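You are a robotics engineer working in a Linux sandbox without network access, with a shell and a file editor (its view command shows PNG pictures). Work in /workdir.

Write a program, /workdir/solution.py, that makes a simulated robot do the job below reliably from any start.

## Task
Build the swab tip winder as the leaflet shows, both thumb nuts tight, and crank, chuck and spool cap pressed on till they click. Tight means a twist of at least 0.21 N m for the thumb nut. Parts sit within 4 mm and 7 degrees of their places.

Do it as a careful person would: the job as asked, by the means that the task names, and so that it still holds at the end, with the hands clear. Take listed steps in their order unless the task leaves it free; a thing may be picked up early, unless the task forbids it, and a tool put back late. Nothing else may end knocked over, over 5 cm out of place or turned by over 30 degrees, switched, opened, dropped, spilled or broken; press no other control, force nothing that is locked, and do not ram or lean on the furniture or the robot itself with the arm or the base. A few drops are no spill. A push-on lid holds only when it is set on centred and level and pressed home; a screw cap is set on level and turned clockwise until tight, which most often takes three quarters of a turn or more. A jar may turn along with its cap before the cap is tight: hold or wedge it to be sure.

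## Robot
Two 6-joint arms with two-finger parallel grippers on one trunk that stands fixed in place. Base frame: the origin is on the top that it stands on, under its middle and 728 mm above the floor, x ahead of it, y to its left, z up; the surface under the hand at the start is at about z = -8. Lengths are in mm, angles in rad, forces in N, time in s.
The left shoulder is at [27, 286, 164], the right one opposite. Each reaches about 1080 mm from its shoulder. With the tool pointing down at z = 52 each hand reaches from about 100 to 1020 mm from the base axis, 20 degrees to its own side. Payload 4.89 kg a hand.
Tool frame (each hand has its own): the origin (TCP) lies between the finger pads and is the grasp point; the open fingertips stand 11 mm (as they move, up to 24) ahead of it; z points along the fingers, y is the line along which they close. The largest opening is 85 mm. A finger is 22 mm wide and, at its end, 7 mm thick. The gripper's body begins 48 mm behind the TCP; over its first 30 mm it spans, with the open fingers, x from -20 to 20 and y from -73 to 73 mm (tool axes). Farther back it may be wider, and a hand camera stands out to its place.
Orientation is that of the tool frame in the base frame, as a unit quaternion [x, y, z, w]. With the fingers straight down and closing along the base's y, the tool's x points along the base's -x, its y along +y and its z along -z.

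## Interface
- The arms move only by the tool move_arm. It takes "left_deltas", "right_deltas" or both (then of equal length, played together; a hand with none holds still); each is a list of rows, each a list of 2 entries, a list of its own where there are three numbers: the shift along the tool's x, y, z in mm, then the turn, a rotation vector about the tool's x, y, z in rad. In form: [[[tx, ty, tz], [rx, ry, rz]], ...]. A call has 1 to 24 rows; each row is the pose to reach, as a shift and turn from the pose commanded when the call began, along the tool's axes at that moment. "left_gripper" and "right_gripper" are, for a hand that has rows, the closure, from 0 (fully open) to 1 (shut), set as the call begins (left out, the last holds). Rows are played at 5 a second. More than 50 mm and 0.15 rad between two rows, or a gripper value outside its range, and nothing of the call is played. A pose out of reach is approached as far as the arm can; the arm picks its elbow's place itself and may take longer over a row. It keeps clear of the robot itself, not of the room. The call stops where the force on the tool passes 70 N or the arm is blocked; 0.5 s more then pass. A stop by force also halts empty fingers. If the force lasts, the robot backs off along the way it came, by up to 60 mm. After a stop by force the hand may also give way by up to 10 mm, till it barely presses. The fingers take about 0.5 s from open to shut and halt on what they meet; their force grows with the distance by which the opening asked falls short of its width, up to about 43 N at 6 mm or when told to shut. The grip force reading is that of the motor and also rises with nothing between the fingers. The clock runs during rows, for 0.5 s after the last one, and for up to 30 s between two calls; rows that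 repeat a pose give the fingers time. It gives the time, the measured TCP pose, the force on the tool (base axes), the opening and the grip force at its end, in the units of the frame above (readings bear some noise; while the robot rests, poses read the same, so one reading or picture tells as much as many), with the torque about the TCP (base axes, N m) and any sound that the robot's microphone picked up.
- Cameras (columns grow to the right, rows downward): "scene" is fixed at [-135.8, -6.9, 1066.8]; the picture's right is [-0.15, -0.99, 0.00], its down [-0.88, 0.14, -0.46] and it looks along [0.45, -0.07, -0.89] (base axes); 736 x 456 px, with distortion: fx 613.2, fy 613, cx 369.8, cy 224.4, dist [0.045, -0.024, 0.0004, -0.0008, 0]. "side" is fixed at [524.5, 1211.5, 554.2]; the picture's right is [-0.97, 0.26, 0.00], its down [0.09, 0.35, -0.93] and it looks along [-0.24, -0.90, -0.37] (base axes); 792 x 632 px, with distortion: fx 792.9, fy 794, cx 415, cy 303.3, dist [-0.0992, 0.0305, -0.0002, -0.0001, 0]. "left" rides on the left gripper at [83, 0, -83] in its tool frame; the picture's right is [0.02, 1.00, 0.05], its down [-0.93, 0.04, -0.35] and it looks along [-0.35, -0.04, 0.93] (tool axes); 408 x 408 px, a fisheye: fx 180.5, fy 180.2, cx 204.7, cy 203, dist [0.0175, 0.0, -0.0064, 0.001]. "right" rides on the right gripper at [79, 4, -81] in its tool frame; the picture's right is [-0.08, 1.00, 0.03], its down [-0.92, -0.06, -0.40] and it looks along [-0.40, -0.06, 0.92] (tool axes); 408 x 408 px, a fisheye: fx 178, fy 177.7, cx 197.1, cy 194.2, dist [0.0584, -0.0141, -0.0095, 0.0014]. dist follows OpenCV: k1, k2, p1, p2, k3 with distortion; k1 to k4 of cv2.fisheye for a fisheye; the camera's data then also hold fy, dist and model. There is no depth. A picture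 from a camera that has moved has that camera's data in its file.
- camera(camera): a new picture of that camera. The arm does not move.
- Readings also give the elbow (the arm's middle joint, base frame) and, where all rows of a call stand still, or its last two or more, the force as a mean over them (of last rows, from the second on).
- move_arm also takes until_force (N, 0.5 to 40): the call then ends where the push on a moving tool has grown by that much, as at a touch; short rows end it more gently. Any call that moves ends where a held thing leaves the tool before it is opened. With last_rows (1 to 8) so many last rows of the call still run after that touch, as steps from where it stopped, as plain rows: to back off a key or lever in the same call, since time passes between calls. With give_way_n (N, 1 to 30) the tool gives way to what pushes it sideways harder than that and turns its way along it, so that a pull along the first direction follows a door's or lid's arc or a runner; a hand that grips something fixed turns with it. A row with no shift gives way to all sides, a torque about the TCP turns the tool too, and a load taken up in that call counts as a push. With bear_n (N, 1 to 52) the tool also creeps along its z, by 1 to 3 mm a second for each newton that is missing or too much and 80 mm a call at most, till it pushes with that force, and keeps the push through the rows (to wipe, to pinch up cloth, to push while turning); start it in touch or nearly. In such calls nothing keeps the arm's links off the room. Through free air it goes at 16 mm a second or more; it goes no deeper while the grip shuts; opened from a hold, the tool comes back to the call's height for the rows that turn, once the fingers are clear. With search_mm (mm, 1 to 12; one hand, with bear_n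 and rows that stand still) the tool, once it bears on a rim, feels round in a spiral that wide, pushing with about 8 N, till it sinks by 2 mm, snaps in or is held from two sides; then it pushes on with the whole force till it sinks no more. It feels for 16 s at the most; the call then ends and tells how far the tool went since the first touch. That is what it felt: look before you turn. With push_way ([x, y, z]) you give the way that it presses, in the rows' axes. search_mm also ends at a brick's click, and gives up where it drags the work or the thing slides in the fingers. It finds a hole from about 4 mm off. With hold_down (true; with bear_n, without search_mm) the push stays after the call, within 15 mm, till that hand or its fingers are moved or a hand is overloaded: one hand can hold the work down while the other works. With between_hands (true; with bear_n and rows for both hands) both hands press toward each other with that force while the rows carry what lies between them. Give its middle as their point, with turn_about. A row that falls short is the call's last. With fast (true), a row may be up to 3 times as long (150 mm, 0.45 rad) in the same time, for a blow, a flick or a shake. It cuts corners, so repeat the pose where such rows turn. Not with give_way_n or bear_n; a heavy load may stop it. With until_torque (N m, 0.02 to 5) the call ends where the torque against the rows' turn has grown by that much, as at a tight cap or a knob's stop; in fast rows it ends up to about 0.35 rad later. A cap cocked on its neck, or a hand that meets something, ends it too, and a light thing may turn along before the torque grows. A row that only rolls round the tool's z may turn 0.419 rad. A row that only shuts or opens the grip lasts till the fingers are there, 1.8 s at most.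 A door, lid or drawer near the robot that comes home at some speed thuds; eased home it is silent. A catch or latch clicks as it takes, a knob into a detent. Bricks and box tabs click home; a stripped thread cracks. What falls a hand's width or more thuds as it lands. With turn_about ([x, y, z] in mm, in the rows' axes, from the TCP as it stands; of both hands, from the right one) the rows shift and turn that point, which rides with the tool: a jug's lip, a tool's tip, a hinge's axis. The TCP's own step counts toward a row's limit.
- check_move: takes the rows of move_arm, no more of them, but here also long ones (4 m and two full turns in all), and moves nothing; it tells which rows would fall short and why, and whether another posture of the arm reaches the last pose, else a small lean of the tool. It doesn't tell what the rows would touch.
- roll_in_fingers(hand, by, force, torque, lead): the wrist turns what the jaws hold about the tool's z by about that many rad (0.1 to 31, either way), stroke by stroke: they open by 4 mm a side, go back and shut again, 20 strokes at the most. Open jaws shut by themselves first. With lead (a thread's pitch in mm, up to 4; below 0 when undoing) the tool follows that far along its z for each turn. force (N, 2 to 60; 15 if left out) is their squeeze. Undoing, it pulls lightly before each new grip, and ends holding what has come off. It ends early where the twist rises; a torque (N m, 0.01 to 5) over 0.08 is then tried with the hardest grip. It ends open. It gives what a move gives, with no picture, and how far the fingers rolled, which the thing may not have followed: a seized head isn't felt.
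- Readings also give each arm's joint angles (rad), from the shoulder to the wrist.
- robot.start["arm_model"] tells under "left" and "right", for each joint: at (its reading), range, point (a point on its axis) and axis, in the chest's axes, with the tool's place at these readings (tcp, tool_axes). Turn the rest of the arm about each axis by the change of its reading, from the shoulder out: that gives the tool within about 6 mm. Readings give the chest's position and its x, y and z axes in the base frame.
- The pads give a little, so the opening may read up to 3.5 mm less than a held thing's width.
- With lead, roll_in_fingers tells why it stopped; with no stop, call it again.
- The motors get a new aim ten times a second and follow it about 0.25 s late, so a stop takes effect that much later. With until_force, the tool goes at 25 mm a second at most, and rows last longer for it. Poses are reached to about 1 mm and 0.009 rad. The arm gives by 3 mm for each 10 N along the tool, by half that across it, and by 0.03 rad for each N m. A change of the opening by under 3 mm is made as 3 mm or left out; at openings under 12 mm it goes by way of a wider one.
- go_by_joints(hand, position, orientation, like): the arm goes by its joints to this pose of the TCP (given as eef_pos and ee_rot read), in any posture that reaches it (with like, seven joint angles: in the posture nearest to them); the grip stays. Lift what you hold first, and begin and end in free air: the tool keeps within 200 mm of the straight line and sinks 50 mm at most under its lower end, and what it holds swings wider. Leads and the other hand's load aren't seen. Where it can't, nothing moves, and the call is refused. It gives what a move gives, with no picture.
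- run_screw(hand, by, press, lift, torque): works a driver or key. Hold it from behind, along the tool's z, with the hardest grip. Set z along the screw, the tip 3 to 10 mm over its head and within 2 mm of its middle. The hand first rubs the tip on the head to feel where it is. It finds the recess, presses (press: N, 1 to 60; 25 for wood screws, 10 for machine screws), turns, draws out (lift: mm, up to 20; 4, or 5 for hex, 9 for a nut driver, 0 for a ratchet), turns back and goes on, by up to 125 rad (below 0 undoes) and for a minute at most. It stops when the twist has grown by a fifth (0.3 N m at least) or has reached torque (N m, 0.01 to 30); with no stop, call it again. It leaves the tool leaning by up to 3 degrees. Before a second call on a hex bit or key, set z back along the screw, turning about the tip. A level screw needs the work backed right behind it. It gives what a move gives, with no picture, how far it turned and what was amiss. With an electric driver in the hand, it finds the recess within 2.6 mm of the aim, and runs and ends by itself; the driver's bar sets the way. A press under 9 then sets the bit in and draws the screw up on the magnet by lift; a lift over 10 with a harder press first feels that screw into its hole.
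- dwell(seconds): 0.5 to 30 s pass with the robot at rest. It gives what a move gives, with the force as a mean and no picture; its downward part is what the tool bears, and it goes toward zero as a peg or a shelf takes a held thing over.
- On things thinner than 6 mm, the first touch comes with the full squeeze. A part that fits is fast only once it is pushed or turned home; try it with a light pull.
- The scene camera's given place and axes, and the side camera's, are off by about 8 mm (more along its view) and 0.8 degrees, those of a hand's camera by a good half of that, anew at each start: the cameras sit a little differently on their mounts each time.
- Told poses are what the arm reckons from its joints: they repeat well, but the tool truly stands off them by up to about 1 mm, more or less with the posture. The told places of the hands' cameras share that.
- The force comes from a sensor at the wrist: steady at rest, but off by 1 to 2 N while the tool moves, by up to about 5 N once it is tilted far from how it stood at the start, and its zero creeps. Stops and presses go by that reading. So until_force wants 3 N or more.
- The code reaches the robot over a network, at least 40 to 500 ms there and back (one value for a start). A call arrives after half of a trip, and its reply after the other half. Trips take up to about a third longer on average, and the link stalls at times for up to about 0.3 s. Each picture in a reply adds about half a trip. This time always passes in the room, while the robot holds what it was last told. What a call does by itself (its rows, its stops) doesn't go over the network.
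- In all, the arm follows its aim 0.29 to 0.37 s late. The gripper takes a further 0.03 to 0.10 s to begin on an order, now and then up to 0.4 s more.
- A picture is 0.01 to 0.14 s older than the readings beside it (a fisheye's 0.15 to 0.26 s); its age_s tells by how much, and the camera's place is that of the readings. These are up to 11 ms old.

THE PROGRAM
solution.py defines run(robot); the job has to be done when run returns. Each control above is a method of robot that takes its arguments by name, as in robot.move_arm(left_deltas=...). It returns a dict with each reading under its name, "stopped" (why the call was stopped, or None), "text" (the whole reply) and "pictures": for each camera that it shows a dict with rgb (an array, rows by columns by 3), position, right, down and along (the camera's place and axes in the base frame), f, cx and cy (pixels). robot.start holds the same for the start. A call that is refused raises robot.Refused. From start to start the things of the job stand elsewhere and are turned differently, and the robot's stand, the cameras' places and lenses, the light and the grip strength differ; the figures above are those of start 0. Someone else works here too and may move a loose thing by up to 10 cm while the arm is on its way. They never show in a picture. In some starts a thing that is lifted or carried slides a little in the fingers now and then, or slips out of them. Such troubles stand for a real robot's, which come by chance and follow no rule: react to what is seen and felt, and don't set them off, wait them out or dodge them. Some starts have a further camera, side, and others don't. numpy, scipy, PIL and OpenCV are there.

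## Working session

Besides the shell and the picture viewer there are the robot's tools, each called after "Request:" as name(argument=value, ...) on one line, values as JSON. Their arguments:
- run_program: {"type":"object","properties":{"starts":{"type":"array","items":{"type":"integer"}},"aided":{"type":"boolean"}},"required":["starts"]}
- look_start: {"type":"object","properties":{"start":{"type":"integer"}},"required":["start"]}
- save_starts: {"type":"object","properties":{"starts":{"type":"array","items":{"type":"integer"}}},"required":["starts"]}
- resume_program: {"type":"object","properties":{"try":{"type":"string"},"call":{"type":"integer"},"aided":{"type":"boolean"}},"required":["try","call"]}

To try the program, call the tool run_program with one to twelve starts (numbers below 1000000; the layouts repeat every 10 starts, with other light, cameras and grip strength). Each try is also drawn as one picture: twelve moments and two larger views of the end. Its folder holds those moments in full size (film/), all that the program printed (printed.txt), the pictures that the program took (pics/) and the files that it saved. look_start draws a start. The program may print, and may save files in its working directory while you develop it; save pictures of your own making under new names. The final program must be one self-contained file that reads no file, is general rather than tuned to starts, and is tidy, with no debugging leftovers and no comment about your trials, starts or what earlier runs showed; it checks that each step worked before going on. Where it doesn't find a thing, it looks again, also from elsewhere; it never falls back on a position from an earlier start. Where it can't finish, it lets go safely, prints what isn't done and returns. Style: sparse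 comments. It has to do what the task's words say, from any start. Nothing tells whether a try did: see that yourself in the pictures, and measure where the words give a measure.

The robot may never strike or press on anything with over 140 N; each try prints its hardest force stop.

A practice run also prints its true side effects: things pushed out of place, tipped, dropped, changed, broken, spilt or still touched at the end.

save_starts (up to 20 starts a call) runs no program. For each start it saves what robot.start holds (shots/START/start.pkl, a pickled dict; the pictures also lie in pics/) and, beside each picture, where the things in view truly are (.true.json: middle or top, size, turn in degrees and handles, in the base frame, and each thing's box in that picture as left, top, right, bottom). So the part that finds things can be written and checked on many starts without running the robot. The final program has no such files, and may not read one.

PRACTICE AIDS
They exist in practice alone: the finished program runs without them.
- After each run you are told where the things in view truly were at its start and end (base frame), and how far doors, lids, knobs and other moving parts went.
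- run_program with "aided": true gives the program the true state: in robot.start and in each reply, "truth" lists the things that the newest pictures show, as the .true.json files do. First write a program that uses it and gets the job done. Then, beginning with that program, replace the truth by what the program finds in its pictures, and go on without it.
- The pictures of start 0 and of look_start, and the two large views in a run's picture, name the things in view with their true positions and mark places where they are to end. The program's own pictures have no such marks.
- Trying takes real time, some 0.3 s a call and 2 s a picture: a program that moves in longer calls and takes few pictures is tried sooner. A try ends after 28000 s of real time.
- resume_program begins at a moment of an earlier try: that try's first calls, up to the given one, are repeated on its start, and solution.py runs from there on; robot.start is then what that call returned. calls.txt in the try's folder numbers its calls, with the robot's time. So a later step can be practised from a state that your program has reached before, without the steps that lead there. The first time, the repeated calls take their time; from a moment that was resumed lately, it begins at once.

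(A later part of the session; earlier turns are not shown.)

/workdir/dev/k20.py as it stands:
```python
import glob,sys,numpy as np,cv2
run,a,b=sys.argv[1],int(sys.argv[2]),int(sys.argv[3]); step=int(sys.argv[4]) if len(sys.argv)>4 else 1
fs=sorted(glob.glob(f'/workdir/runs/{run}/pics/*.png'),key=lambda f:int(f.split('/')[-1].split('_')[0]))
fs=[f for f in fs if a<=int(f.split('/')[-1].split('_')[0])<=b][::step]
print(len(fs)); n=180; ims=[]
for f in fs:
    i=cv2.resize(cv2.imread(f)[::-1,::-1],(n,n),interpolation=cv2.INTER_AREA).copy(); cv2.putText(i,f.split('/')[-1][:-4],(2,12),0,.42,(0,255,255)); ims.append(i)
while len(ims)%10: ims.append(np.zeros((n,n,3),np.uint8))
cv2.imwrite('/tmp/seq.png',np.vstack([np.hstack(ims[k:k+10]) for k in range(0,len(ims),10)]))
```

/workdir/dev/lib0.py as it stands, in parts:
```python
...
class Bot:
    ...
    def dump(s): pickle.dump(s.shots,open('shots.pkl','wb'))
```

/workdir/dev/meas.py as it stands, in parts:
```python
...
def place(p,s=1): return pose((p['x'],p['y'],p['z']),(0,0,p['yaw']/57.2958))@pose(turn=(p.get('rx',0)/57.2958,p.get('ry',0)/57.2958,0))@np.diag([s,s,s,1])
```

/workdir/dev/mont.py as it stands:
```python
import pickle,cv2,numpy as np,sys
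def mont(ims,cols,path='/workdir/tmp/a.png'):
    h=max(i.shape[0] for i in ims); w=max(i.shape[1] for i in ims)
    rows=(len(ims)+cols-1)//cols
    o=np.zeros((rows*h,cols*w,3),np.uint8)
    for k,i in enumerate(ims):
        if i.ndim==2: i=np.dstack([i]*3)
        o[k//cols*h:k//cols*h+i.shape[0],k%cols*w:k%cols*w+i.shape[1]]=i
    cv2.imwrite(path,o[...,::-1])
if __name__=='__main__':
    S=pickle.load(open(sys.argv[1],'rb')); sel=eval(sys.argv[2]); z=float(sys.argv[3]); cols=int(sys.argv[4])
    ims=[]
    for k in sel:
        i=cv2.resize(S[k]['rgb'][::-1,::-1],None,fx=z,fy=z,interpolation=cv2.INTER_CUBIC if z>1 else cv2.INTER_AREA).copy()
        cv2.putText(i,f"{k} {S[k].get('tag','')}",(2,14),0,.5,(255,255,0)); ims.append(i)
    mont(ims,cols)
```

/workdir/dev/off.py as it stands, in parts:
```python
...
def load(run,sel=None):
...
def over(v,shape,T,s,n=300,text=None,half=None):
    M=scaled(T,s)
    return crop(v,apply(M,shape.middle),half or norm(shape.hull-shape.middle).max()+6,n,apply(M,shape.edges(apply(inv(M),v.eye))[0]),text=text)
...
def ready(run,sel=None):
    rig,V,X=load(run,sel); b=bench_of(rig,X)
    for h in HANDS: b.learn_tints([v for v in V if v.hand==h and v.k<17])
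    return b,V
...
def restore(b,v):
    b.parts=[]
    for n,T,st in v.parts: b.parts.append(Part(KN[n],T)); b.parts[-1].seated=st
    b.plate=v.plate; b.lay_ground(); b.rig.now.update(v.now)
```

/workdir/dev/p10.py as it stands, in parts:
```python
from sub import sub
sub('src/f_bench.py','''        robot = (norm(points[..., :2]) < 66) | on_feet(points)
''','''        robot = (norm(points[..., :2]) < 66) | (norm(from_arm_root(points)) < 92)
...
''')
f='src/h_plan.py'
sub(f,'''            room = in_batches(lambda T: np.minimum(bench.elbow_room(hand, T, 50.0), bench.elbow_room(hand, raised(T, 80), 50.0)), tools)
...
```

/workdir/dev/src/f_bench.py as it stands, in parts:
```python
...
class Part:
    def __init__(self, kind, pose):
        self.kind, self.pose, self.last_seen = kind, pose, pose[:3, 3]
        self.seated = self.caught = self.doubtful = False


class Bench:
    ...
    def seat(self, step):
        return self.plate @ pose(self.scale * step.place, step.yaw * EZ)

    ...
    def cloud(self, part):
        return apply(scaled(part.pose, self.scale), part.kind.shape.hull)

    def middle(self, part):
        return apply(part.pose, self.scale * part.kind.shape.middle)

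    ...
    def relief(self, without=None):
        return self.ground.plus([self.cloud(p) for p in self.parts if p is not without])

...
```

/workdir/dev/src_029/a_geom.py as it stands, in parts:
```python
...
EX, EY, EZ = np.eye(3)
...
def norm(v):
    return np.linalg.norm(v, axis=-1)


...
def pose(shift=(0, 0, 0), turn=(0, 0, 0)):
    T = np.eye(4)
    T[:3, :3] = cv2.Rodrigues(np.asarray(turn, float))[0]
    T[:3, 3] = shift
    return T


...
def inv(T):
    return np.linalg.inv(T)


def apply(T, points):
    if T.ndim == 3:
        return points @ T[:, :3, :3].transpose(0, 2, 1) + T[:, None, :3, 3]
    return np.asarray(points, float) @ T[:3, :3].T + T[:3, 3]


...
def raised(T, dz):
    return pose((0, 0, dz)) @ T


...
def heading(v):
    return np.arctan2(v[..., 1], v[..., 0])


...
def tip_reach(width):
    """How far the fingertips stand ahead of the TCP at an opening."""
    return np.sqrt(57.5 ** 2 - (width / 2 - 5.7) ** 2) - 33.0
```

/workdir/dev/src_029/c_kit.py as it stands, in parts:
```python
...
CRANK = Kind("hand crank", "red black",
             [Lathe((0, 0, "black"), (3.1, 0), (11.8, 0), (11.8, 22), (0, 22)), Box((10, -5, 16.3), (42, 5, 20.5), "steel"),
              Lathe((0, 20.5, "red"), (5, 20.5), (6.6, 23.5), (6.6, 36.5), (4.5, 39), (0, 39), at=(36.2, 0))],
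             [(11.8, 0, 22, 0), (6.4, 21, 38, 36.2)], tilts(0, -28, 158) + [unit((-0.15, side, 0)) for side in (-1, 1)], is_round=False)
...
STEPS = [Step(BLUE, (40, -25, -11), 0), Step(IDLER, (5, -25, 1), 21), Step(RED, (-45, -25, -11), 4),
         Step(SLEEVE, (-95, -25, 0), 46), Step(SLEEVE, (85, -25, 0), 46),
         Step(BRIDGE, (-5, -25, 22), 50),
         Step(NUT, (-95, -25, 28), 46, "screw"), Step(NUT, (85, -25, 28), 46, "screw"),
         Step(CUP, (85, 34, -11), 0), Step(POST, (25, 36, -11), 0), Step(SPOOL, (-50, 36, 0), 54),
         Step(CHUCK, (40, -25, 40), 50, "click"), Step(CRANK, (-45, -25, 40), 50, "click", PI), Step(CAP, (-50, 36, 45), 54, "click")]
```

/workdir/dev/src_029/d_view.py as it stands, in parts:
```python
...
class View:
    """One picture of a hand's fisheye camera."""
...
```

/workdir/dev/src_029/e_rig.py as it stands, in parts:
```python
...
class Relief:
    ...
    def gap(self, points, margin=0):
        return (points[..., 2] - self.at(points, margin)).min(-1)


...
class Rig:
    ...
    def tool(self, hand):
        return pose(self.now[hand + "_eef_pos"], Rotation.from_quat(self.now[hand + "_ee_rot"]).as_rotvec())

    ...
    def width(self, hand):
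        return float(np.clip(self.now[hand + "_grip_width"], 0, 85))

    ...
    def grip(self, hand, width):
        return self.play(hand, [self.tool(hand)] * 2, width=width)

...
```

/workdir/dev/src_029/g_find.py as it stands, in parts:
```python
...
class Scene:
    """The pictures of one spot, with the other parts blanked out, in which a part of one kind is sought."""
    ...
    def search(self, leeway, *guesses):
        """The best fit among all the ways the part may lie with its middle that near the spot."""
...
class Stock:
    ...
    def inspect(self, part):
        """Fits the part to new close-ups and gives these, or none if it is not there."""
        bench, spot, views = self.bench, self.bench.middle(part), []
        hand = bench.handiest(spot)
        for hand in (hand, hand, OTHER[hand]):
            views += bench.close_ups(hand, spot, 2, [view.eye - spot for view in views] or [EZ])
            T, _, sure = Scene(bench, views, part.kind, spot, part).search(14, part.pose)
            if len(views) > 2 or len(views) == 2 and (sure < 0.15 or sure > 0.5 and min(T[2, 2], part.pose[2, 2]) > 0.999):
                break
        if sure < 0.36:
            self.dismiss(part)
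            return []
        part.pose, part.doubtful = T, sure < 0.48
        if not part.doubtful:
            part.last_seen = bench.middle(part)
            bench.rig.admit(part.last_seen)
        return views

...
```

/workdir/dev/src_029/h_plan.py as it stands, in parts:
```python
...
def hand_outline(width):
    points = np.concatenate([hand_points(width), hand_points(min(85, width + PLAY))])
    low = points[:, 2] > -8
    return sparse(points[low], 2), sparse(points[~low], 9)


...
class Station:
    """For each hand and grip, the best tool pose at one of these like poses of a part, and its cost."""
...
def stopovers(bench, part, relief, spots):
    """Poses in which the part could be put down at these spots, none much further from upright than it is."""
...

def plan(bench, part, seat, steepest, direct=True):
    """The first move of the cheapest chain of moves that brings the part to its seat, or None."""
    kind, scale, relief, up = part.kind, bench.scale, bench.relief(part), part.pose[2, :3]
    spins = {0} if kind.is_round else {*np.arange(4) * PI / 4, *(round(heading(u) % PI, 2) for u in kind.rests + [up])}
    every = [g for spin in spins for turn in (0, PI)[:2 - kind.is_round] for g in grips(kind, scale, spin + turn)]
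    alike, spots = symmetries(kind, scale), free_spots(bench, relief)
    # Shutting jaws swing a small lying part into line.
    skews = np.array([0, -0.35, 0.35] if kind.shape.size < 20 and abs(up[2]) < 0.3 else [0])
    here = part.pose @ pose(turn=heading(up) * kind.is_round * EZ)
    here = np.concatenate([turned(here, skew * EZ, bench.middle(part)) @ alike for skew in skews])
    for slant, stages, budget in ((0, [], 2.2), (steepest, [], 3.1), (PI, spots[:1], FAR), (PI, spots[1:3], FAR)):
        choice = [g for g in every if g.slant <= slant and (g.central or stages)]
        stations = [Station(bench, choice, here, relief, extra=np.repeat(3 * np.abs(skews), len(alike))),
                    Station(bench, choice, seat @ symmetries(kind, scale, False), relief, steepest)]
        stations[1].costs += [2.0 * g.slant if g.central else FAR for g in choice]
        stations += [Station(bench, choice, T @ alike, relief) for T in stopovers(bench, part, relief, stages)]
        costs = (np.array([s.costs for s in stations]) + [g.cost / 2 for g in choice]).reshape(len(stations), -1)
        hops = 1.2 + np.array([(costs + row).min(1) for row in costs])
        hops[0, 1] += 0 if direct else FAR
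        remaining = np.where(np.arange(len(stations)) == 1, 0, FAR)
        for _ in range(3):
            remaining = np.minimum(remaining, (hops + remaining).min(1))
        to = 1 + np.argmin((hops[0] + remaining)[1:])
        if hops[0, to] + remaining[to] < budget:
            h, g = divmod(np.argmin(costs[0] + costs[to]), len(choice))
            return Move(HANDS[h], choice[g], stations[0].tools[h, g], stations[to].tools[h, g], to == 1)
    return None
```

```bash
cd /workdir/dev && export OMP_NUM_THREADS=1 OPENBLAS_NUM_THREADS=1 && sed -n '/^def resting/,/^def colour_spots/p' src/g_find.py | head -150; cat > k21.py <<'E'
from off import *
import json
b,V=ready((31,116),lambda k,s:k<17 or k==137)
v=V[-1]; restore(b,v); rig=b.rig
part=[p for p in b.parts if p.kind is CRANK][0]; step=STEPS[12]
print('part',part.pose)
def view(n):
    f=f'/workdir/runs/030_start116/pics/{n}_right'
    j=json.load(open(f+'.json')); j['rgb']=cv2.imread(f+'.png')[...,::-1].copy()
    return View(j,'right',rig.mounts['right'],85)
for ns in ((754,757,760,765),(781,784,788,793),(809,812,815,820),(837,840,843,850),(866,870,873,878)):
    views=[view(n) for n in ns]
    T,_,sure=Scene(b,views,CRANK,b.middle(part),part).search(14,part.pose); part.pose=T
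    t=time.time(); m=plan(b,part,b.seat(step),0,False)
    G=m.place@inv(m.grip.tool)
    print(ns[0],round(sure,2),b.middle(part),'up',T[2,:3],'head',np.degrees(heading(T[:3,0])).round(),'low',(b.cloud(part)[:,2].min()-b.board).round(2),'|',m.hand,np.degrees(m.grip.slant).round(),m.grip.width.round(),'to up',G[2,:3],np.degrees(heading(G[:3,0])).round(),apply(G,b.scale*CRANK.shape.middle),round(time.time()-t))
    pickle.dump(T,open(f'/tmp/crank{ns[0]}.pkl','wb'))
E
python k21.py
```

```text
def resting(kind, scale, up, yaw, point):
    """Pose of a part that lies with this direction up and its middle over the point of a level surface."""
    T = pose(turn=(0, 0, yaw)) @ inv(frame((0, 0, 0), np.cross(EY, up) + 1e-6 * EX, up))
    middle, foot = apply(T, scale * kind.shape.middle), apply(T, scale * kind.shape.hull)[:, 2].min()
    return pose(np.asarray(point) - (middle[0], middle[1], foot)) @ T


@lru_cache(maxsize=None)
def attitudes(kind):
    """Rotations in which a loose part is likely to be met."""
    found = []
    propped = tilts(28, 58) if kind.is_round else [unit((x, side, z)) for side in (-1, 1) for x, z in ((0.3, 0.35), (-0.6, -0.3))]
    for up in kind.rests + (propped if kind.tones else []):
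        sweep = 2 * PI * kind.shape.size * (abs(up[0]) if kind.is_round else 1)
        yaws = 2 * PI * spread(1 + int(sweep / (8 if kind.tones else 5)))
        yaws = yaws[yaws < PI] if kind.ends_alike and (abs(up[2]) < 0.01 or not kind.is_round) else yaws
        found += [resting(kind, 1, up, yaw, (0, 0, 0))[:3, :3] for yaw in yaws]
    return found


@lru_cache(maxsize=2000)
def aspect(shape, direction):
    """What shows of a shape from one side: edge points, tangents, weights; coloured points, their tones, weights."""
    eye = shape.middle + 220 * unit(direction)
    points, tangents, trust = shape.edges(eye)
    area = shape.areas * dot(shape.normals, unit(eye - shape.points))
    faces = np.flatnonzero((area > 0) & np.isin(shape.colours, TONES))
    shuffle = np.random.default_rng(0).permutation
    area *= max(1, len(faces) / 140) / (0.8 * shape.size)
    faces, lines = shuffle(faces)[:140], shuffle(len(points))[:110]
    faces = faces[~shape.hidden(shape.points[faces], eye)]
    return (points[lines], tangents[lines], trust[lines] * len(points) / len(lines),
            shape.points[faces], np.array([TONES.index(c) for c in shape.colours[faces]], int), area[faces])


def seen_from(shape, R, sight):
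    return aspect(shape, tuple((7 * unit(sight @ R)).round()))


class Patch:
    """A picture redrawn on the level plane through a spot, as layers of colour and edge direction."""

    def __init__(self, view, spot, half):
        self.eye, self.spot, self.half = view.eye, spot, int(half / DOT)
        ticks = DOT * np.arange(-self.half, self.half + 1)
        pixels = view.project(spot + ticks[:, None, None] * EX + ticks[:, None] * EY)
        down, across = np.gradient(blur(sample(view.image, pixels), 0.8), axis=(0, 1))
        edges = ((down + 1j * across) ** 2).sum(2)
        edges *= np.clip((np.sqrt(np.abs(edges)) - 1.5) / 7, 0, 1) / (np.abs(edges) + 1e-6)
        layers = np.dstack([sample(view.tones, pixels) / np.float32(100) - 1, edges.real, edges.imag])
        self.layers = np.ascontiguousarray(np.moveaxis(layers, 2, 0) * (sample(view.free, pixels) > 0.99))

    def flatten(self, points):
        rays = points - self.eye
        return (rays[..., :2] * ((self.spot[2] - self.eye[2]) / rays[..., 2:]) + (self.eye - self.spot)[:2]) / DOT

    def match(self, shape, R, scale, middles):
        """How well the turned shape agrees with the picture with its middle at each point of a grid."""
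        centre = (middles[0, 0, 0] + middles[-1, -1, -1]) / 2
        lines, tangents, trust, faces, tones, areas = seen_from(shape, R, self.eye - centre)
        lines, ahead, faces = (self.flatten(centre + scale * (p - shape.middle) @ R.T) for p in (lines, lines + 0.3 * tangents, faces))
        normals = -trust * np.exp(2j * heading(ahead - lines))
        shifts = self.flatten(middles) - self.flatten(centre)
        span = min(int(np.abs(shifts).max()) + 1, self.half - 1)
        windows = np.lib.stride_tricks.sliding_window_view(self.layers, (2 * span + 1,) * 2, (1, 2))
        rows, columns = np.clip(np.concatenate([faces, lines, lines]).round().astype(int) + self.half - span, 0, windows.shape[1] - 1).T
        layers = np.concatenate([tones, np.repeat([-2, -1], len(lines))])
        weights = np.concatenate([areas, normals.real, normals.imag]).astype(np.float32)
        return sample(np.einsum("n,nij->ij", weights, windows[layers, rows, columns]), shifts[..., ::-1] + span) - 0.2 * trust.sum()


def appraise(views, kind, T, scale):
    """The sum of the evidence for a part at this pose, and how surely it is there, from 0 to 1."""
    middle, own = apply(T, scale * kind.shape.middle), [TONES.index(tone) for tone in kind.tones]
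    edges, colours, spill, shown = np.array([[0, 0], [1.5, 1.5]]), np.zeros((len(TONES), 2)), np.array([0, 1.0]), 0.0
    for view in views:
        points, tangents, trust = kind.shape.edges(apply(inv(scaled(T, scale)), view.eye))
        offset, weight, free = match_edges(view, apply(T, scale * points), tangents @ T[:3, :3].T, 2)[2:]
        lengthwise = np.abs(tangents[:, 0 if kind is BRIDGE else 2]) > 0.999
        edges += trust * [weight * np.exp(-offset ** 2), free] @ np.column_stack([lengthwise, ~lengthwise])
        shown = max(shown, free.mean())
        if own:
            faces, tones, areas = seen_from(kind.shape, T[:3, :3], view.eye - middle)[3:]
            pixels = view.project(apply(T, scale * faces))
            areas = areas * (sample(view.free, pixels) > 0.99)
            np.add.at(colours, tones, np.column_stack([areas * sample(view.tones, pixels)[np.arange(len(tones)), tones] / 200, areas]))
            pixels = view.project(apply(frame(middle, (0.3, 0.5, 0), view.eye - middle), ring(kind.shape.size + 3, 0, 24)[0]))
            spill += sample(view.tones, pixels)[:, own[0]] / 200 @ sample(view.free, pixels), sample(view.free, pixels).sum()
    sure, edges = (0.9 if kind is BRIDGE else 1.1) * np.sqrt(np.prod(edges[0] / edges[1])), edges.sum(1)
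    if own:
        shares = colours[own, 0] / (colours[own, 1] + 0.1)
        sure = np.sqrt(1.1 * edges[0] / edges[1]) * np.average(shares, weights=np.sqrt(colours[own, 1] + 1e-6)) * max(0, 1 - 1.3 * spill[0] / spill[1])
    return edges @ (1.5, -0.35) + colours.sum(0) @ (2, -1), sure * min(1, shown / 0.6)


def best_views(views, spot, count):
    """The pictures that show the spot closest and from the most different sides."""
    around, chosen = spot + ring(10, 0, 8)[0], []
    sights = np.array([v.eye - spot for v in views]).reshape(-1, 3)
    worth = [sample(v.free, v.project(around)).mean() for v in views] * unit(sights)[:, 2] * (200 / norm(sights)) ** 1.5
    worth[worth < 0.12] = 0
    while len(chosen) < count and worth.any():
        k = worth.argmax()
        chosen.append(views[k])
        worth *= np.minimum(1, 0.3 + 1.5 * norm(unit(sights) - unit(sights[k])))
        worth[k] = 0
    return chosen


def settled(kind, T, scale):
    """The nearest pose in which the part could rest on a level surface."""
    up = T[2, :3]
    rests = np.array(kind.rests + [-r for r in kind.rests if kind.ends_alike])
    if kind.is_round:
        rests = np.abs(rests[:, :1]) * level(heading(up)) + rests * EZ
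    rest = T[:3, :3] @ rests[np.argmax(rests @ up)]
    return turned(T, unit(np.cross(rest, EZ)) * angle(rest, EZ), apply(T, scale * kind.shape.middle))


class Scene:
    """The pictures of one spot, with the other parts blanked out, in which a part of one kind is sought."""

    def __init__(self, bench, views, kind, spot, part=None):
        self.bench, self.kind, self.spot, self.scale, self.relief = bench, kind, spot, bench.scale, bench.relief(part)
        others = [p for p in bench.parts if p is not part and norm(p.pose[:3, 3] - spot) < kind.shape.size + 170]
        points, colours = bench.speckle(others)
        alike = np.isin(colours, kind.tones) if kind.tones else points[:, 2] > spot[2] if kind is BRIDGE else np.isin(colours, ("steel", "white"))
        self.views = best_views([v.without(points[alike | (norm(points - v.eye) < norm(spot - v.eye)) & (kind is not BRIDGE)])
                                 for v in best_views(views, spot, 7)], spot, 5)

    def fit(self, T, at_rest):
        """Fits a pose to the edges, either as resting on the level or as propped up; gives pose, evidence and sureness."""
        kind, scale, floor = self.kind, self.scale, self.bench.floor
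        T = settled(kind, T, scale) if at_rest else T
        cloud = apply(T, scale * kind.shape.hull)
        even, drop = self.relief.at(cloud, 4).max() < floor.at(cloud, -4).min() + 1.5, floor.gap(cloud, -4)
        if at_rest:
            T, slack = raised(T, -drop * (abs(drop) < 7)), (3, 3, 0.7 if even else 2, 0, 0, 0.15)
        else:
            slack = (3, 3, 3, 0.2, 0.2, 0.2)
        T = fit_edges(self.views, kind.shape, T, scale, slack, (4, 3, 2, 1.5))[0]
        cloud = apply(T, scale * kind.shape.hull)
        astray = max(0, -floor.gap(cloud, -4) - 1.5) + max(0, self.relief.gap(cloud, 4) - 1.5)
        odds = np.exp(-astray / 20) * (1 if at_rest else 0.7 if even else 0.88) * (1 if kind.ends_alike else 1 + 0.03 * T[2, 2])
        evidence, sure = appraise(self.views, kind, T, scale)
        return T, evidence * odds, sure * np.exp(-astray / 20)

    def refit(self, *poses):
        return max((self.fit(T, at_rest) for T in poses for at_rest in (True, False)), key=lambda found: found[1])

part [[ -0.98   0.14   0.16 370.15]
 [ -0.16   0.02  -0.99  10.03]
 [ -0.15  -0.99   0.    15.43]
 [  0.     0.     0.     1.  ]]
754 0.76 [358.68 -12.62  13.  ] up [-0.15 -0.99  0.  ] head -170.0 low 1.11 | right 41.0 13.0 to up [0. 0. 1.] -171.0 [357.81 -11.68  21.66] 26
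781 0.74 [357.32 -10.9   12.85] up [-0.15 -0.99  0.  ] head -170.0 low 0.96 | right 35.0 13.0 to up [0. 0. 1.] -171.0 [357.81 -11.68  21.66] 19
809 0.75 [357.59 -11.76  13.04] up [-0.15 -0.99  0.  ] head -171.0 low 1.15 | right 35.0 13.0 to up [0. 0. 1.] -171.0 [357.81 -11.68  21.66] 18
837 0.75 [357.71 -11.37  12.89] up [-0.15 -0.99  0.  ] head -170.0 low 1.0 | right 35.0 13.0 to up [0. 0. 1.] -171.0 [357.81 -11.68  21.66] 17
866 0.75 [357.96 -11.45  13.11] up [-0.15 -0.99  0.  ] head -170.0 low 1.22 | right 41.0 13.0 to up [0. 0. 1.] -171.0 [357.81 -11.68  21.66] 16
```

```bash
cd /workdir/dev && export OMP_NUM_THREADS=1 OPENBLAS_NUM_THREADS=1 && cat > k22.py <<'E'
from off import *
import json
b,V=ready((31,116),lambda k,s:k<17 or k in(137,138,139))
v=V[-3]; restore(b,v); rig=b.rig
ims=[]
for n,c in ((768,754),(771,754),(799,781),(827,809),(856,837),(884,866)):
    f=f'/workdir/runs/030_start116/pics/{n}_right'
    j=json.load(open(f+'.json')); j['rgb']=cv2.imread(f+'.png')[...,::-1].copy()
    w=View(j,'right',rig.mounts['right'],13)
    T=pickle.load(open(f'/tmp/crank{c}.pkl','rb')); G=inv(T)@w.tool
    print(n,'tool z',w.tool[:3,2],'y',w.tool[:3,1],'in part: z',G[:3,2],'y',G[:3,1],'tip',apply(G,tip_reach(13)*EZ))
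    ims.append(over(w,CRANK.shape,T,b.scale,260,str(n),45))
w=V[-1]; T=[T for n,T,s in w.parts if n==CRANK.name][0]; G=inv(T)@w.tool
print('031','tool z',w.tool[:3,2],'y',w.tool[:3,1],'in part: z',G[:3,2],'y',G[:3,1],'tip',apply(G,tip_reach(13)*EZ))
cv2.imwrite('/tmp/crank_grips.png',np.hstack(ims)[...,::-1])
E
python k22.py; grep -n "" ../runs/030_start116/calls.txt | sed -n '712,745p' | cut -d: -f2 | tr '\n' ';'
```

```text
768 tool z [-0.  0. -1.] y [ 0.99  0.15 -0.  ] in part: z [ 0.15  0.99 -0.  ] y [-0.99  0.15  0.02] tip [ 32.94 -22.91  34.55]
771 tool z [-0.  0. -1.] y [ 0.99  0.16 -0.  ] in part: z [ 0.15  0.99 -0.  ] y [-0.99  0.15  0.01] tip [37.29  5.14 34.88]
799 tool z [ 0. -0. -1.] y [0.99 0.16 0.  ] in part: z [0.15 0.99 0.  ] y [-0.99  0.15  0.01] tip [36.73  5.16 35.05]
827 tool z [-0.01 -0.   -1.  ] y [ 0.99  0.15 -0.01] in part: z [0.16 0.99 0.  ] y [-0.99  0.16  0.01] tip [36.41  5.08 35.33]
856 tool z [-0. -0. -1.] y [ 0.99  0.15 -0.  ] in part: z [0.15 0.99 0.  ] y [-0.99  0.15  0.02] tip [37.58  4.81 35.09]
884 tool z [-0.14  0.81 -0.57] y [ 0.99  0.17 -0.01] in part: z [ 0.08  0.57 -0.82] y [-0.99  0.15  0.01] tip [35.38 -4.1  26.22]
031 tool z [-0.13  0.74 -0.66] y [ 0.99  0.17 -0.  ] in part: z [ 0.1   0.65 -0.75] y [-0.99  0.15  0.  ] tip [35.07 -3.53 28.72]
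712 1557.0 s camera;713 1558.3 s move_arm;714 1558.4 s check_move;715 1560.6 s move_arm;716 1563.5 s move_arm;717 1564.8 s move_arm;718 1566.0 s move_arm;719 1567.1 s move_arm;720 1567.3 s check_move;721 1571.3 s move_arm;722 1571.4 s camera;723 1571.6 s check_move;724 1576.1 s move_arm;725 1576.2 s camera;726 1576.9 s check_move;727 1581.4 s move_arm;728 1581.5 s camera;729 1581.8 s check_move;730 1586.9 s move_arm;731 1587.0 s check_move;732 1592.2 s move_arm;733 1592.2 s camera;734 1609.2 s check_move;735 1612.6 s move_arm;736 1612.7 s camera;737 1614.9 s move_arm;738 1616.3 s move_arm;739 1616.4 s camera;740 1617.6 s move_arm;741 1617.7 s check_move;742 1619.9 s move_arm;743 1622.8 s move_arm;744 1624.1 s move_arm;745 1625.3 s move_arm;
```

View /tmp/crank_grips.png

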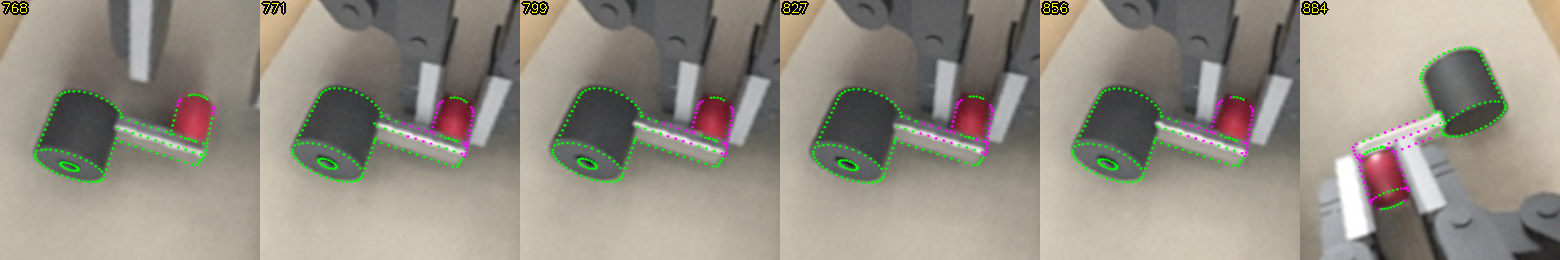

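```bash
cd /workdir/dev && export OMP_NUM_THREADS=1 OPENBLAS_NUM_THREADS=1 && cat > k23.py <<'E'
from off import *
b,V=ready((31,116),lambda k,s:k<17 or k==137)
v=V[-1]; restore(b,v); rig=b.rig
part=[p for p in b.parts if p.kind is CRANK][0]; step=STEPS[12]
T0=pickle.load(open('/tmp/crank781.pkl','rb')); part.pose=T0; low=b.cloud(part)[:,2].min()-b.board
print('scale',b.scale)
for dz in map(float,sys.argv[1:]):
    part.pose=T=raised(T0,dz-low)
    t=time.time(); m=plan(b,part,b.seat(step),0,False)
    G=m.place@inv(m.grip.tool)
    print('low',dz,'|',m.hand,np.degrees(m.grip.slant).round(),m.grip.width.round(),'to up',G[2,:3],np.degrees(heading(G[:3,0])).round(),apply(G,b.scale*CRANK.shape.middle),round(time.time()-t),'tipgap',b.relief(part).gap(apply(m.pick,hand_outline(round(m.grip.width))[0]),2).round(2),flush=True)
E
python k23.py 0.5 0.2 0 -0.2 -0.5 -1 -1.5
```

```text
scale 0.993190613247766
low 0.5 | right 35.0 13.0 to up [0. 0. 1.] -171.0 [357.81 -11.68  21.66] 25 tipgap 2.46
low 0.2 | right 35.0 13.0 to up [0. 0. 1.] -171.0 [357.81 -11.68  21.66] 17 tipgap 2.16
low 0.0 | right 35.0 13.0 to up [0. 0. 1.] -171.0 [357.81 -11.68  21.66] 17 tipgap 1.96
low -0.2 | right 90.0 13.0 to up [-0.15 -0.99  0.  ] -171.0 [357.81 -11.68  11.89] 16 tipgap 1.75
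low -0.5 | right 90.0 13.0 to up [-0.15 -0.99  0.  ] -171.0 [357.81 -11.68  11.89] 17 tipgap 1.45
low -1.0 | left 90.0 22.0 to up [-0.15 -0.99  0.  ] -171.0 [357.81 -11.68  11.89] 16 tipgap 3.27
low -1.5 | left 90.0 22.0 to up [-0.15 -0.99  0.  ] -171.0 [357.81 -11.68  11.89] 18 tipgap 2.77
```

```bash
cd /workdir/dev && cat > picks.py <<'E'
import glob,json,sys,numpy as np
def picks(d):
    calls=[l.split() for l in open(d+'/calls.txt')]
    fs=sorted(glob.glob(d+'/pics/*.json'),key=lambda f:int(f.split('/')[-1].split('_')[0]))
    fs=[f for f in fs if 'true' not in f and int(f.split('/')[-1].split('_')[0])>0]
    by={}
    for f in fs: by.setdefault(int(f.split('/')[-1].split('_')[0]),[]).append(f)
    singles=[v[0] for k,v in sorted(by.items()) if len(v)==1]
    cams=[i for i,c in enumerate(calls) if c[3]=='camera']
    assert len(cams)==len(singles),(len(cams),len(singles))
    out=[]
    for (i,f),(k,g) in zip(zip(cams,singles),list(zip(cams,singles))[1:]):
        if [c[3] for c in calls[i+1:k]]==['move_arm']*2 and i>10:
            j=json.load(open(g)); p=np.array(j['position'])+104*np.array(j['along'])+45*np.array(j['down'])
            out.append((g.split('/')[-1][:-5],float(calls[k][1]),p))
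    return out
if __name__=='__main__':
  for d in sorted(glob.glob(f'/workdir/runs/{sys.argv[1]}*')):
    P=picks(d); print(d.split('/')[-1],len(P),' '.join(f"{n.split('_')[0]}{n.split('_')[1][0]}({p[0]:.0f},{p[1]:.0f})" for n,t,p in P))
E
python picks.py 030
```

```text
030_start110 16 148r(141,313) 194l(358,20) 232l(338,205) 265l(427,256) 303r(271,431) 345r(319,369) 384l(392,-74) 422l(207,-168) 460l(147,-159) 494l(249,-279) 530r(354,-168) 579l(158,-239) 601l(379,66) 652l(317,-302) 675l(371,74) 707l(146,-122)
030_start111 18 152r(151,203) 196l(209,101) 270l(13,117) 314r(305,219) 358r(192,373) 389r(192,306) 426l(93,-289) 470l(287,-313) 507l(206,-255) 548l(302,-349) 584r(416,-351) 633l(192,-307) 668r(315,178) 696r(321,132) 743l(250,-193) 777r(294,161) 804l(335,153) 845r(376,-170)
030_start112 16 149r(168,207) 190l(312,139) 229l(99,92) 276r(118,229) 309r(208,349) 341r(209,276) 385l(298,-311) 422r(467,-307) 460l(219,-227) 503r(359,-339) 536r(455,-208) 592r(206,-307) 613r(406,-137) 653r(282,-247) 672r(429,-124) 709l(268,-385)
030_start113 23 150l(-2,130) 239r(245,99) 276r(238,151) 313r(125,304) 344r(166,319) 379r(162,247) 413r(174,23) 435r(338,-144) 645r(365,-179) 680l(198,-273) 722r(371,-358) 764l(114,-295) 806l(311,-379) 842r(405,-231) 885l(201,-378) 919r(326,-121) 941r(341,-154) 987l(237,-285) 1027l(314,-187) 1076r(350,-202) 1098r(355,-150) 1142l(194,-430) 1167r(337,-148)
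030_start114 18 155r(179,246) 201l(400,224) 241r(262,237) 286l(370,420) 343l(381,469) 380l(364,356) 416l(92,-167) 449l(248,137) 478l(330,-310) 517l(193,-117) 551l(236,-270) 583l(306,-379) 628l(106,-112) 650l(382,48) 698l(237,-221) 728l(363,32) 749l(394,45) 789r(370,-174)
030_start115 18 157r(68,71) 189r(356,-31) 224l(174,96) 267r(78,200) 307r(244,355) 349r(225,247) 388l(140,-236) 432l(290,-331) 469l(190,-336) 507r(342,-349) 539r(421,-221) 589l(272,-273) 624r(305,117) 654r(325,126) 693r(208,-446) 730r(327,146) 757l(329,130) 802r(421,-131)
030_start116 23 155r(124,165) 199l(241,133) 273r(59,71) 308r(365,-14) 349r(202,191) 384r(224,338) 419r(224,282) 456l(256,-191) 503l(262,-278) 540l(191,-332) 582r(338,-392) 614r(388,-167) 664l(143,-240) 692r(363,-7) 741l(232,-423) 771r(342,-38) 799r(341,-37) 827r(342,-37) 856r(341,-37) 884r(344,-46) 903r(381,-7) 949l(218,-470) 973r(364,-12)
030_start117 20 160r(107,219) 202l(266,162) 244r(134,144) 286r(158,219) 332r(276,222) 372r(181,311) 412r(425,-252) 434l(348,-112) 461l(163,57) 484l(222,-357) 517l(127,-278) 557r(321,-315) 612r(260,-439) 659l(250,-252) 696l(339,-121) 721r(350,-113) 770r(370,-323) 806l(334,-139) 828r(335,-106) 874l(97,-189)
030_start118 20 149r(94,207) 196l(248,137) 240l(89,114) 287r(112,306) 320r(175,347) 356r(209,289) 405l(153,-321) 437l(331,0) 472r(456,-408) 491r(339,-21) 546l(94,-235) 586r(303,-384) 618r(408,-193) 663l(251,-371) 693r(332,-36) 712r(348,-15) 751r(347,-491) 781r(324,28) 802r(364,-16) 841l(308,-327)
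030_start119 18 151r(126,197) 204r(113,32) 249r(157,134) 282r(243,324) 332r(167,355) 364r(389,-96) 397r(194,288) 435l(165,-322) 476r(430,-372) 516l(278,-342) 554r(370,-342) 586r(467,-214) 635l(223,-364) 674l(374,-132) 700r(401,-122) 746l(443,-320) 772r(379,-129) 813l(220,-431)
```

```bash
cd /workdir/dev && python k20.py 030_start113 376 655
```

```text
60
```

View /tmp/seq.png

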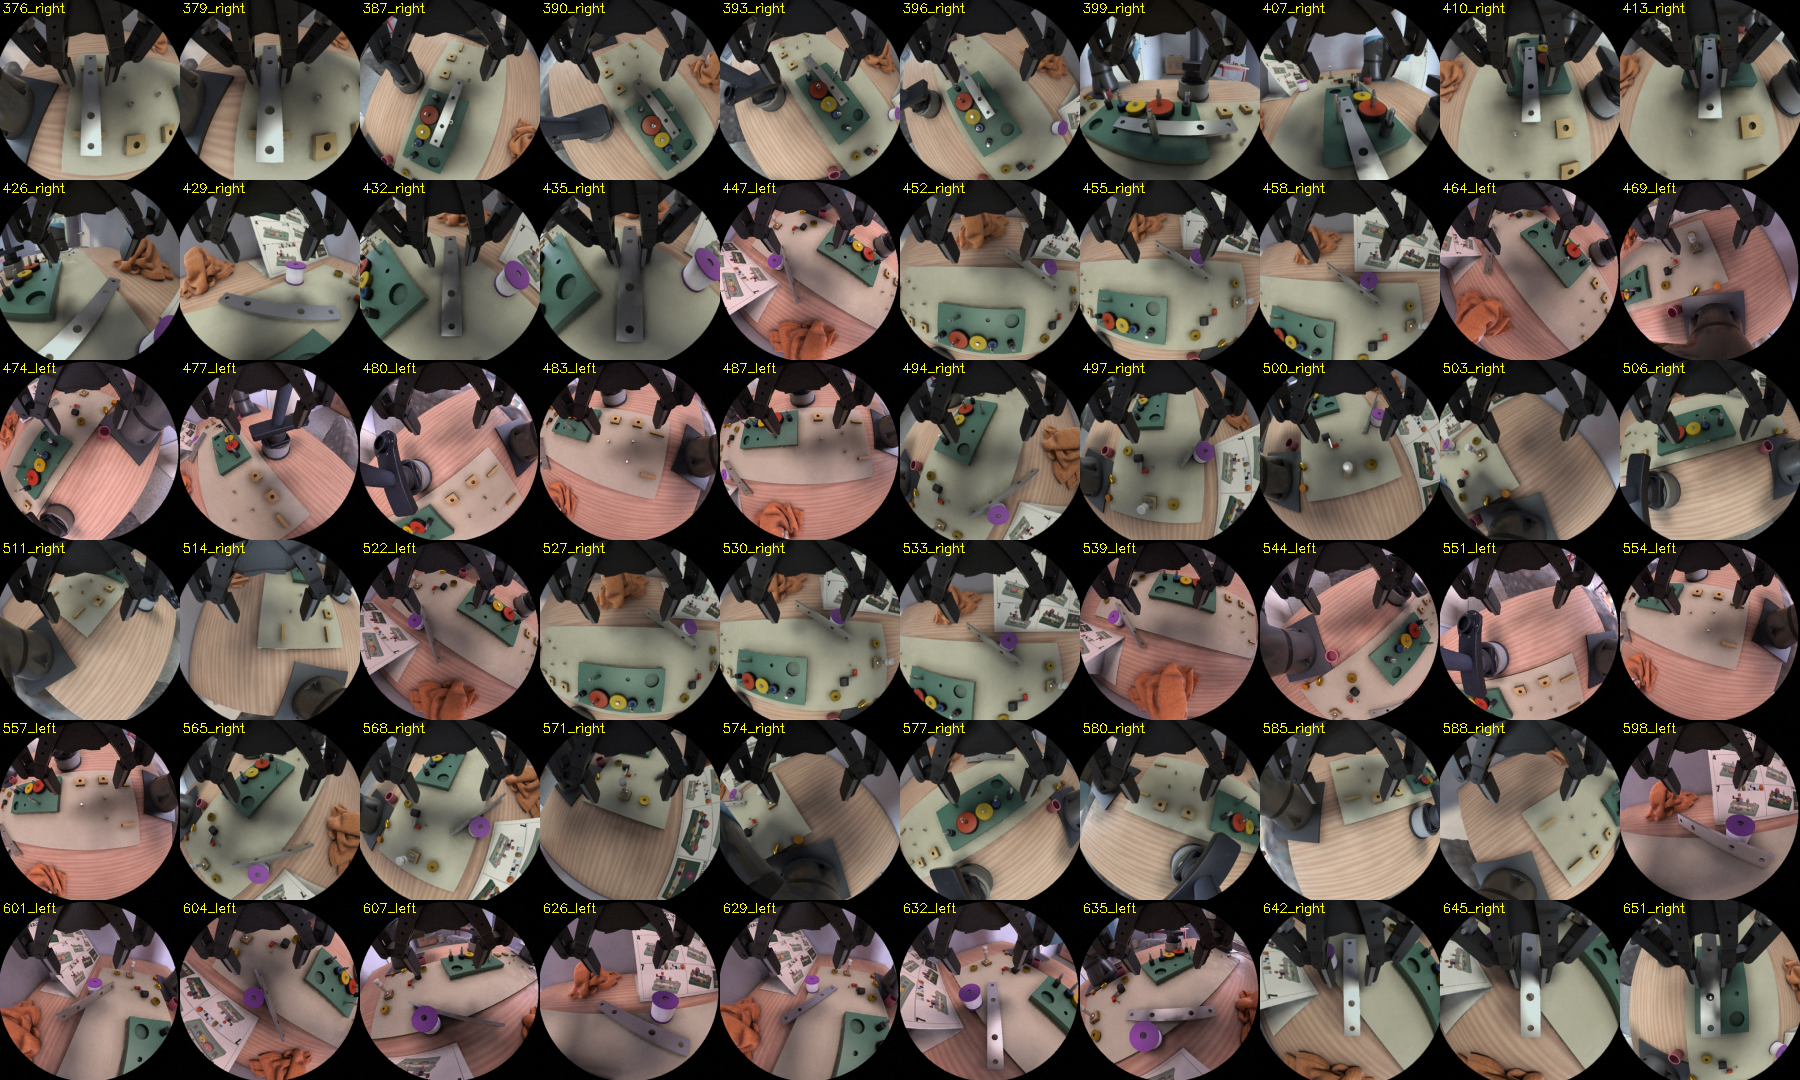

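```bash
cd /workdir/dev && export OMP_NUM_THREADS=1 OPENBLAS_NUM_THREADS=1 && cp -r src src_030 && python - <<'E'
import re
def sub(p,a,b):
    s=open(p).read(); assert s.count(a)==1,(p,a,s.count(a)); open(p,'w').write(s.replace(a,b))
sub('src/f_bench.py',"self.kind, self.pose, self.last_seen = kind, pose, pose[:3, 3]\n","self.kind, self.pose, self.last_seen, self.trail = kind, pose, pose[:3, 3], []\n")
sub('src/g_find.py',"        part.pose, part.doubtful = T, sure < 0.48\n","        part.pose, part.doubtful = T, sure < 0.48\n        part.trail.append(T)\n")
sub('src/h_plan.py','''def plan(bench, part, seat, steepest, direct=True):''','''def visits(part, stances):
    """How often the part has been found in one of these like poses."""
    return sum(np.all(np.abs(stances - T) < (0.2, 0.2, 0.2, 6), (1, 2)).any() for T in part.trail)


def plan(bench, part, seat, steepest, direct=True):''')
sub('src/h_plan.py',"    here = part.pose @ pose(turn=heading(up) * kind.is_round * EZ)\n",
"    sunk = np.clip(0.2 - bench.floor.gap(bench.cloud(part), -4), 0, 2)\n    here = raised(part.pose, sunk) @ pose(turn=heading(up) * kind.is_round * EZ)\n")
sub('src/h_plan.py',"        stations += [Station(bench, choice, T @ alike, relief) for T in stopovers(bench, part, relief, stages)]\n",
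"        stations += [Station(bench, choice, T @ alike, relief, extra=0.6 * visits(part, T @ alike))\n                     for T in stopovers(bench, part, relief, stages)]\n")
E
python k23.py 0.5 0 -0.2 -0.5 -1 -1.5 -2.5; cat l1.py
```

```text
scale 0.993190613247766
low 0.5 | right 35.0 13.0 to up [0. 0. 1.] -171.0 [357.81 -11.68  21.66] 24 tipgap 2.46
low 0.0 | right 35.0 13.0 to up [0. 0. 1.] -171.0 [357.81 -11.68  21.66] 17 tipgap 2.16
low -0.2 | right 35.0 13.0 to up [0. 0. 1.] -171.0 [357.81 -11.68  21.66] 17 tipgap 2.16
low -0.5 | right 35.0 13.0 to up [0. 0. 1.] -171.0 [357.81 -11.68  21.66] 18 tipgap 2.16
low -1.0 | right 35.0 13.0 to up [0. 0. 1.] -171.0 [357.81 -11.68  21.66] 17 tipgap 2.16
low -1.5 | right 35.0 13.0 to up [0. 0. 1.] -171.0 [357.81 -11.68  21.66] 18 tipgap 2.16
low -2.5 | right 90.0 13.0 to up [-0.15 -0.99  0.  ] -171.0 [357.81 -11.68  11.89] 19 tipgap 1.45
from off import *
ims=[]
for run in [(18,0),(18,1),(18,2),(18,3),(19,34),(19,45),(19,36),(19,37),(19,38),(18,29),(19,40),(19,43)]:
    rig,V,X=load(run,lambda k,s:k<34)
    t=next(t for v in V for t in v.truth if t['name']=='tip winder leaflet'); c=np.array(t['centre'])
    if run==(18,0): print(t)
    n=-rig.bench[:3,1]; u=rig.bench[:3,0]; up=unit(EZ*np.cos(.44)-n*np.sin(.44))
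    a,b=np.meshgrid(np.linspace(-200,200,440),np.linspace(150,-150,330)); P=c+a[...,None]*u+b[...,None]*up
    v=max(V,key=lambda v:sample(v.free,v.project(P[::20,::20])).mean()**3/norm(v.eye-c))
    ims.append(sample(v.rgb,v.project(P),cv2.INTER_CUBIC))
cv2.imwrite('../tmp/a.png',np.vstack([np.hstack(ims[i:i+3]) for i in range(0,12,3)])[...,::-1])
```

```bash
cd /workdir/dev && cat > l2.py <<'E'
import glob,json,numpy as np,cv2
L={110:(492,-374,124,-96),111:(564,-319,126,-79),112:(657,-333,123,-74),113:(589,-353,125,-73),114:(487,-380,125,-100),115:(631,-397,123,-80),116:(607,-347,124,-86),117:(599,-334,124,-75),118:(600,-385,129,-83),119:(649,-358,126,-74)}
ims=[]; n=370
for st,(x,y,z,a) in L.items():
    P=np.array((x,y,z),float); a=np.radians(a); r=np.array((np.cos(a),np.sin(a),0)); back=np.array((-np.sin(a),np.cos(a),0)); up=.42*back+(0,0,.907); nrm=np.cross(r,up)
    u,w=np.meshgrid(np.linspace(-150,150,n),np.linspace(150,-150,n)); pts=P+u[...,None]*r+w[...,None]*up; best=[]
    for f in glob.glob(f'/workdir/runs/030_start{st}/pics/*.json'):
        j=json.load(open(f))
        if 'dist' not in j or len(j['dist'])!=4: continue
        R=np.array([j['right'],j['down'],j['along']]); K=np.array([[j['f'],0,j['cx']],[0,j['fy'],j['cy']],[0,0,1.]])
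        q=(pts[20::40,20::40]-j['position'])@R.T
        if q[...,2].min()<10: continue
        px=cv2.fisheye.projectPoints(q.reshape(-1,1,3),np.zeros(3),np.zeros(3),K,np.array(j['dist']))[0][:,0]
        ok=(np.linalg.norm(px-204,axis=1)<198)
        if ok.mean()<.7: continue
        im=cv2.imread(f.replace('.json','.png')); g=im[px[ok,1].astype(int),px[ok,0].astype(int)].mean(1)
        best.append((((g>90).sum()/len(px))**3*cv2.contourArea(cv2.convexHull(px.astype(np.float32)))**.5,f,j,R,K))
    _,f,j,R,K=max(best,key=lambda t:t[0])
    px=cv2.fisheye.projectPoints(((pts-j['position'])@R.T).reshape(-1,1,3),np.zeros(3),np.zeros(3),K,np.array(j['dist']))[0].reshape(n,n,2).astype(np.float32)
    o=cv2.remap(cv2.imread(f.replace('.json','.png')),px[...,0],px[...,1],cv2.INTER_CUBIC); cv2.putText(o,str(st),(2,14),0,.5,(0,0,255)); ims.append(o)
cv2.imwrite('/tmp/leaflets_030.png',np.vstack([np.hstack(ims[:5]),np.hstack(ims[5:])]))
E
python l2.py
```

```text
(no output)
```

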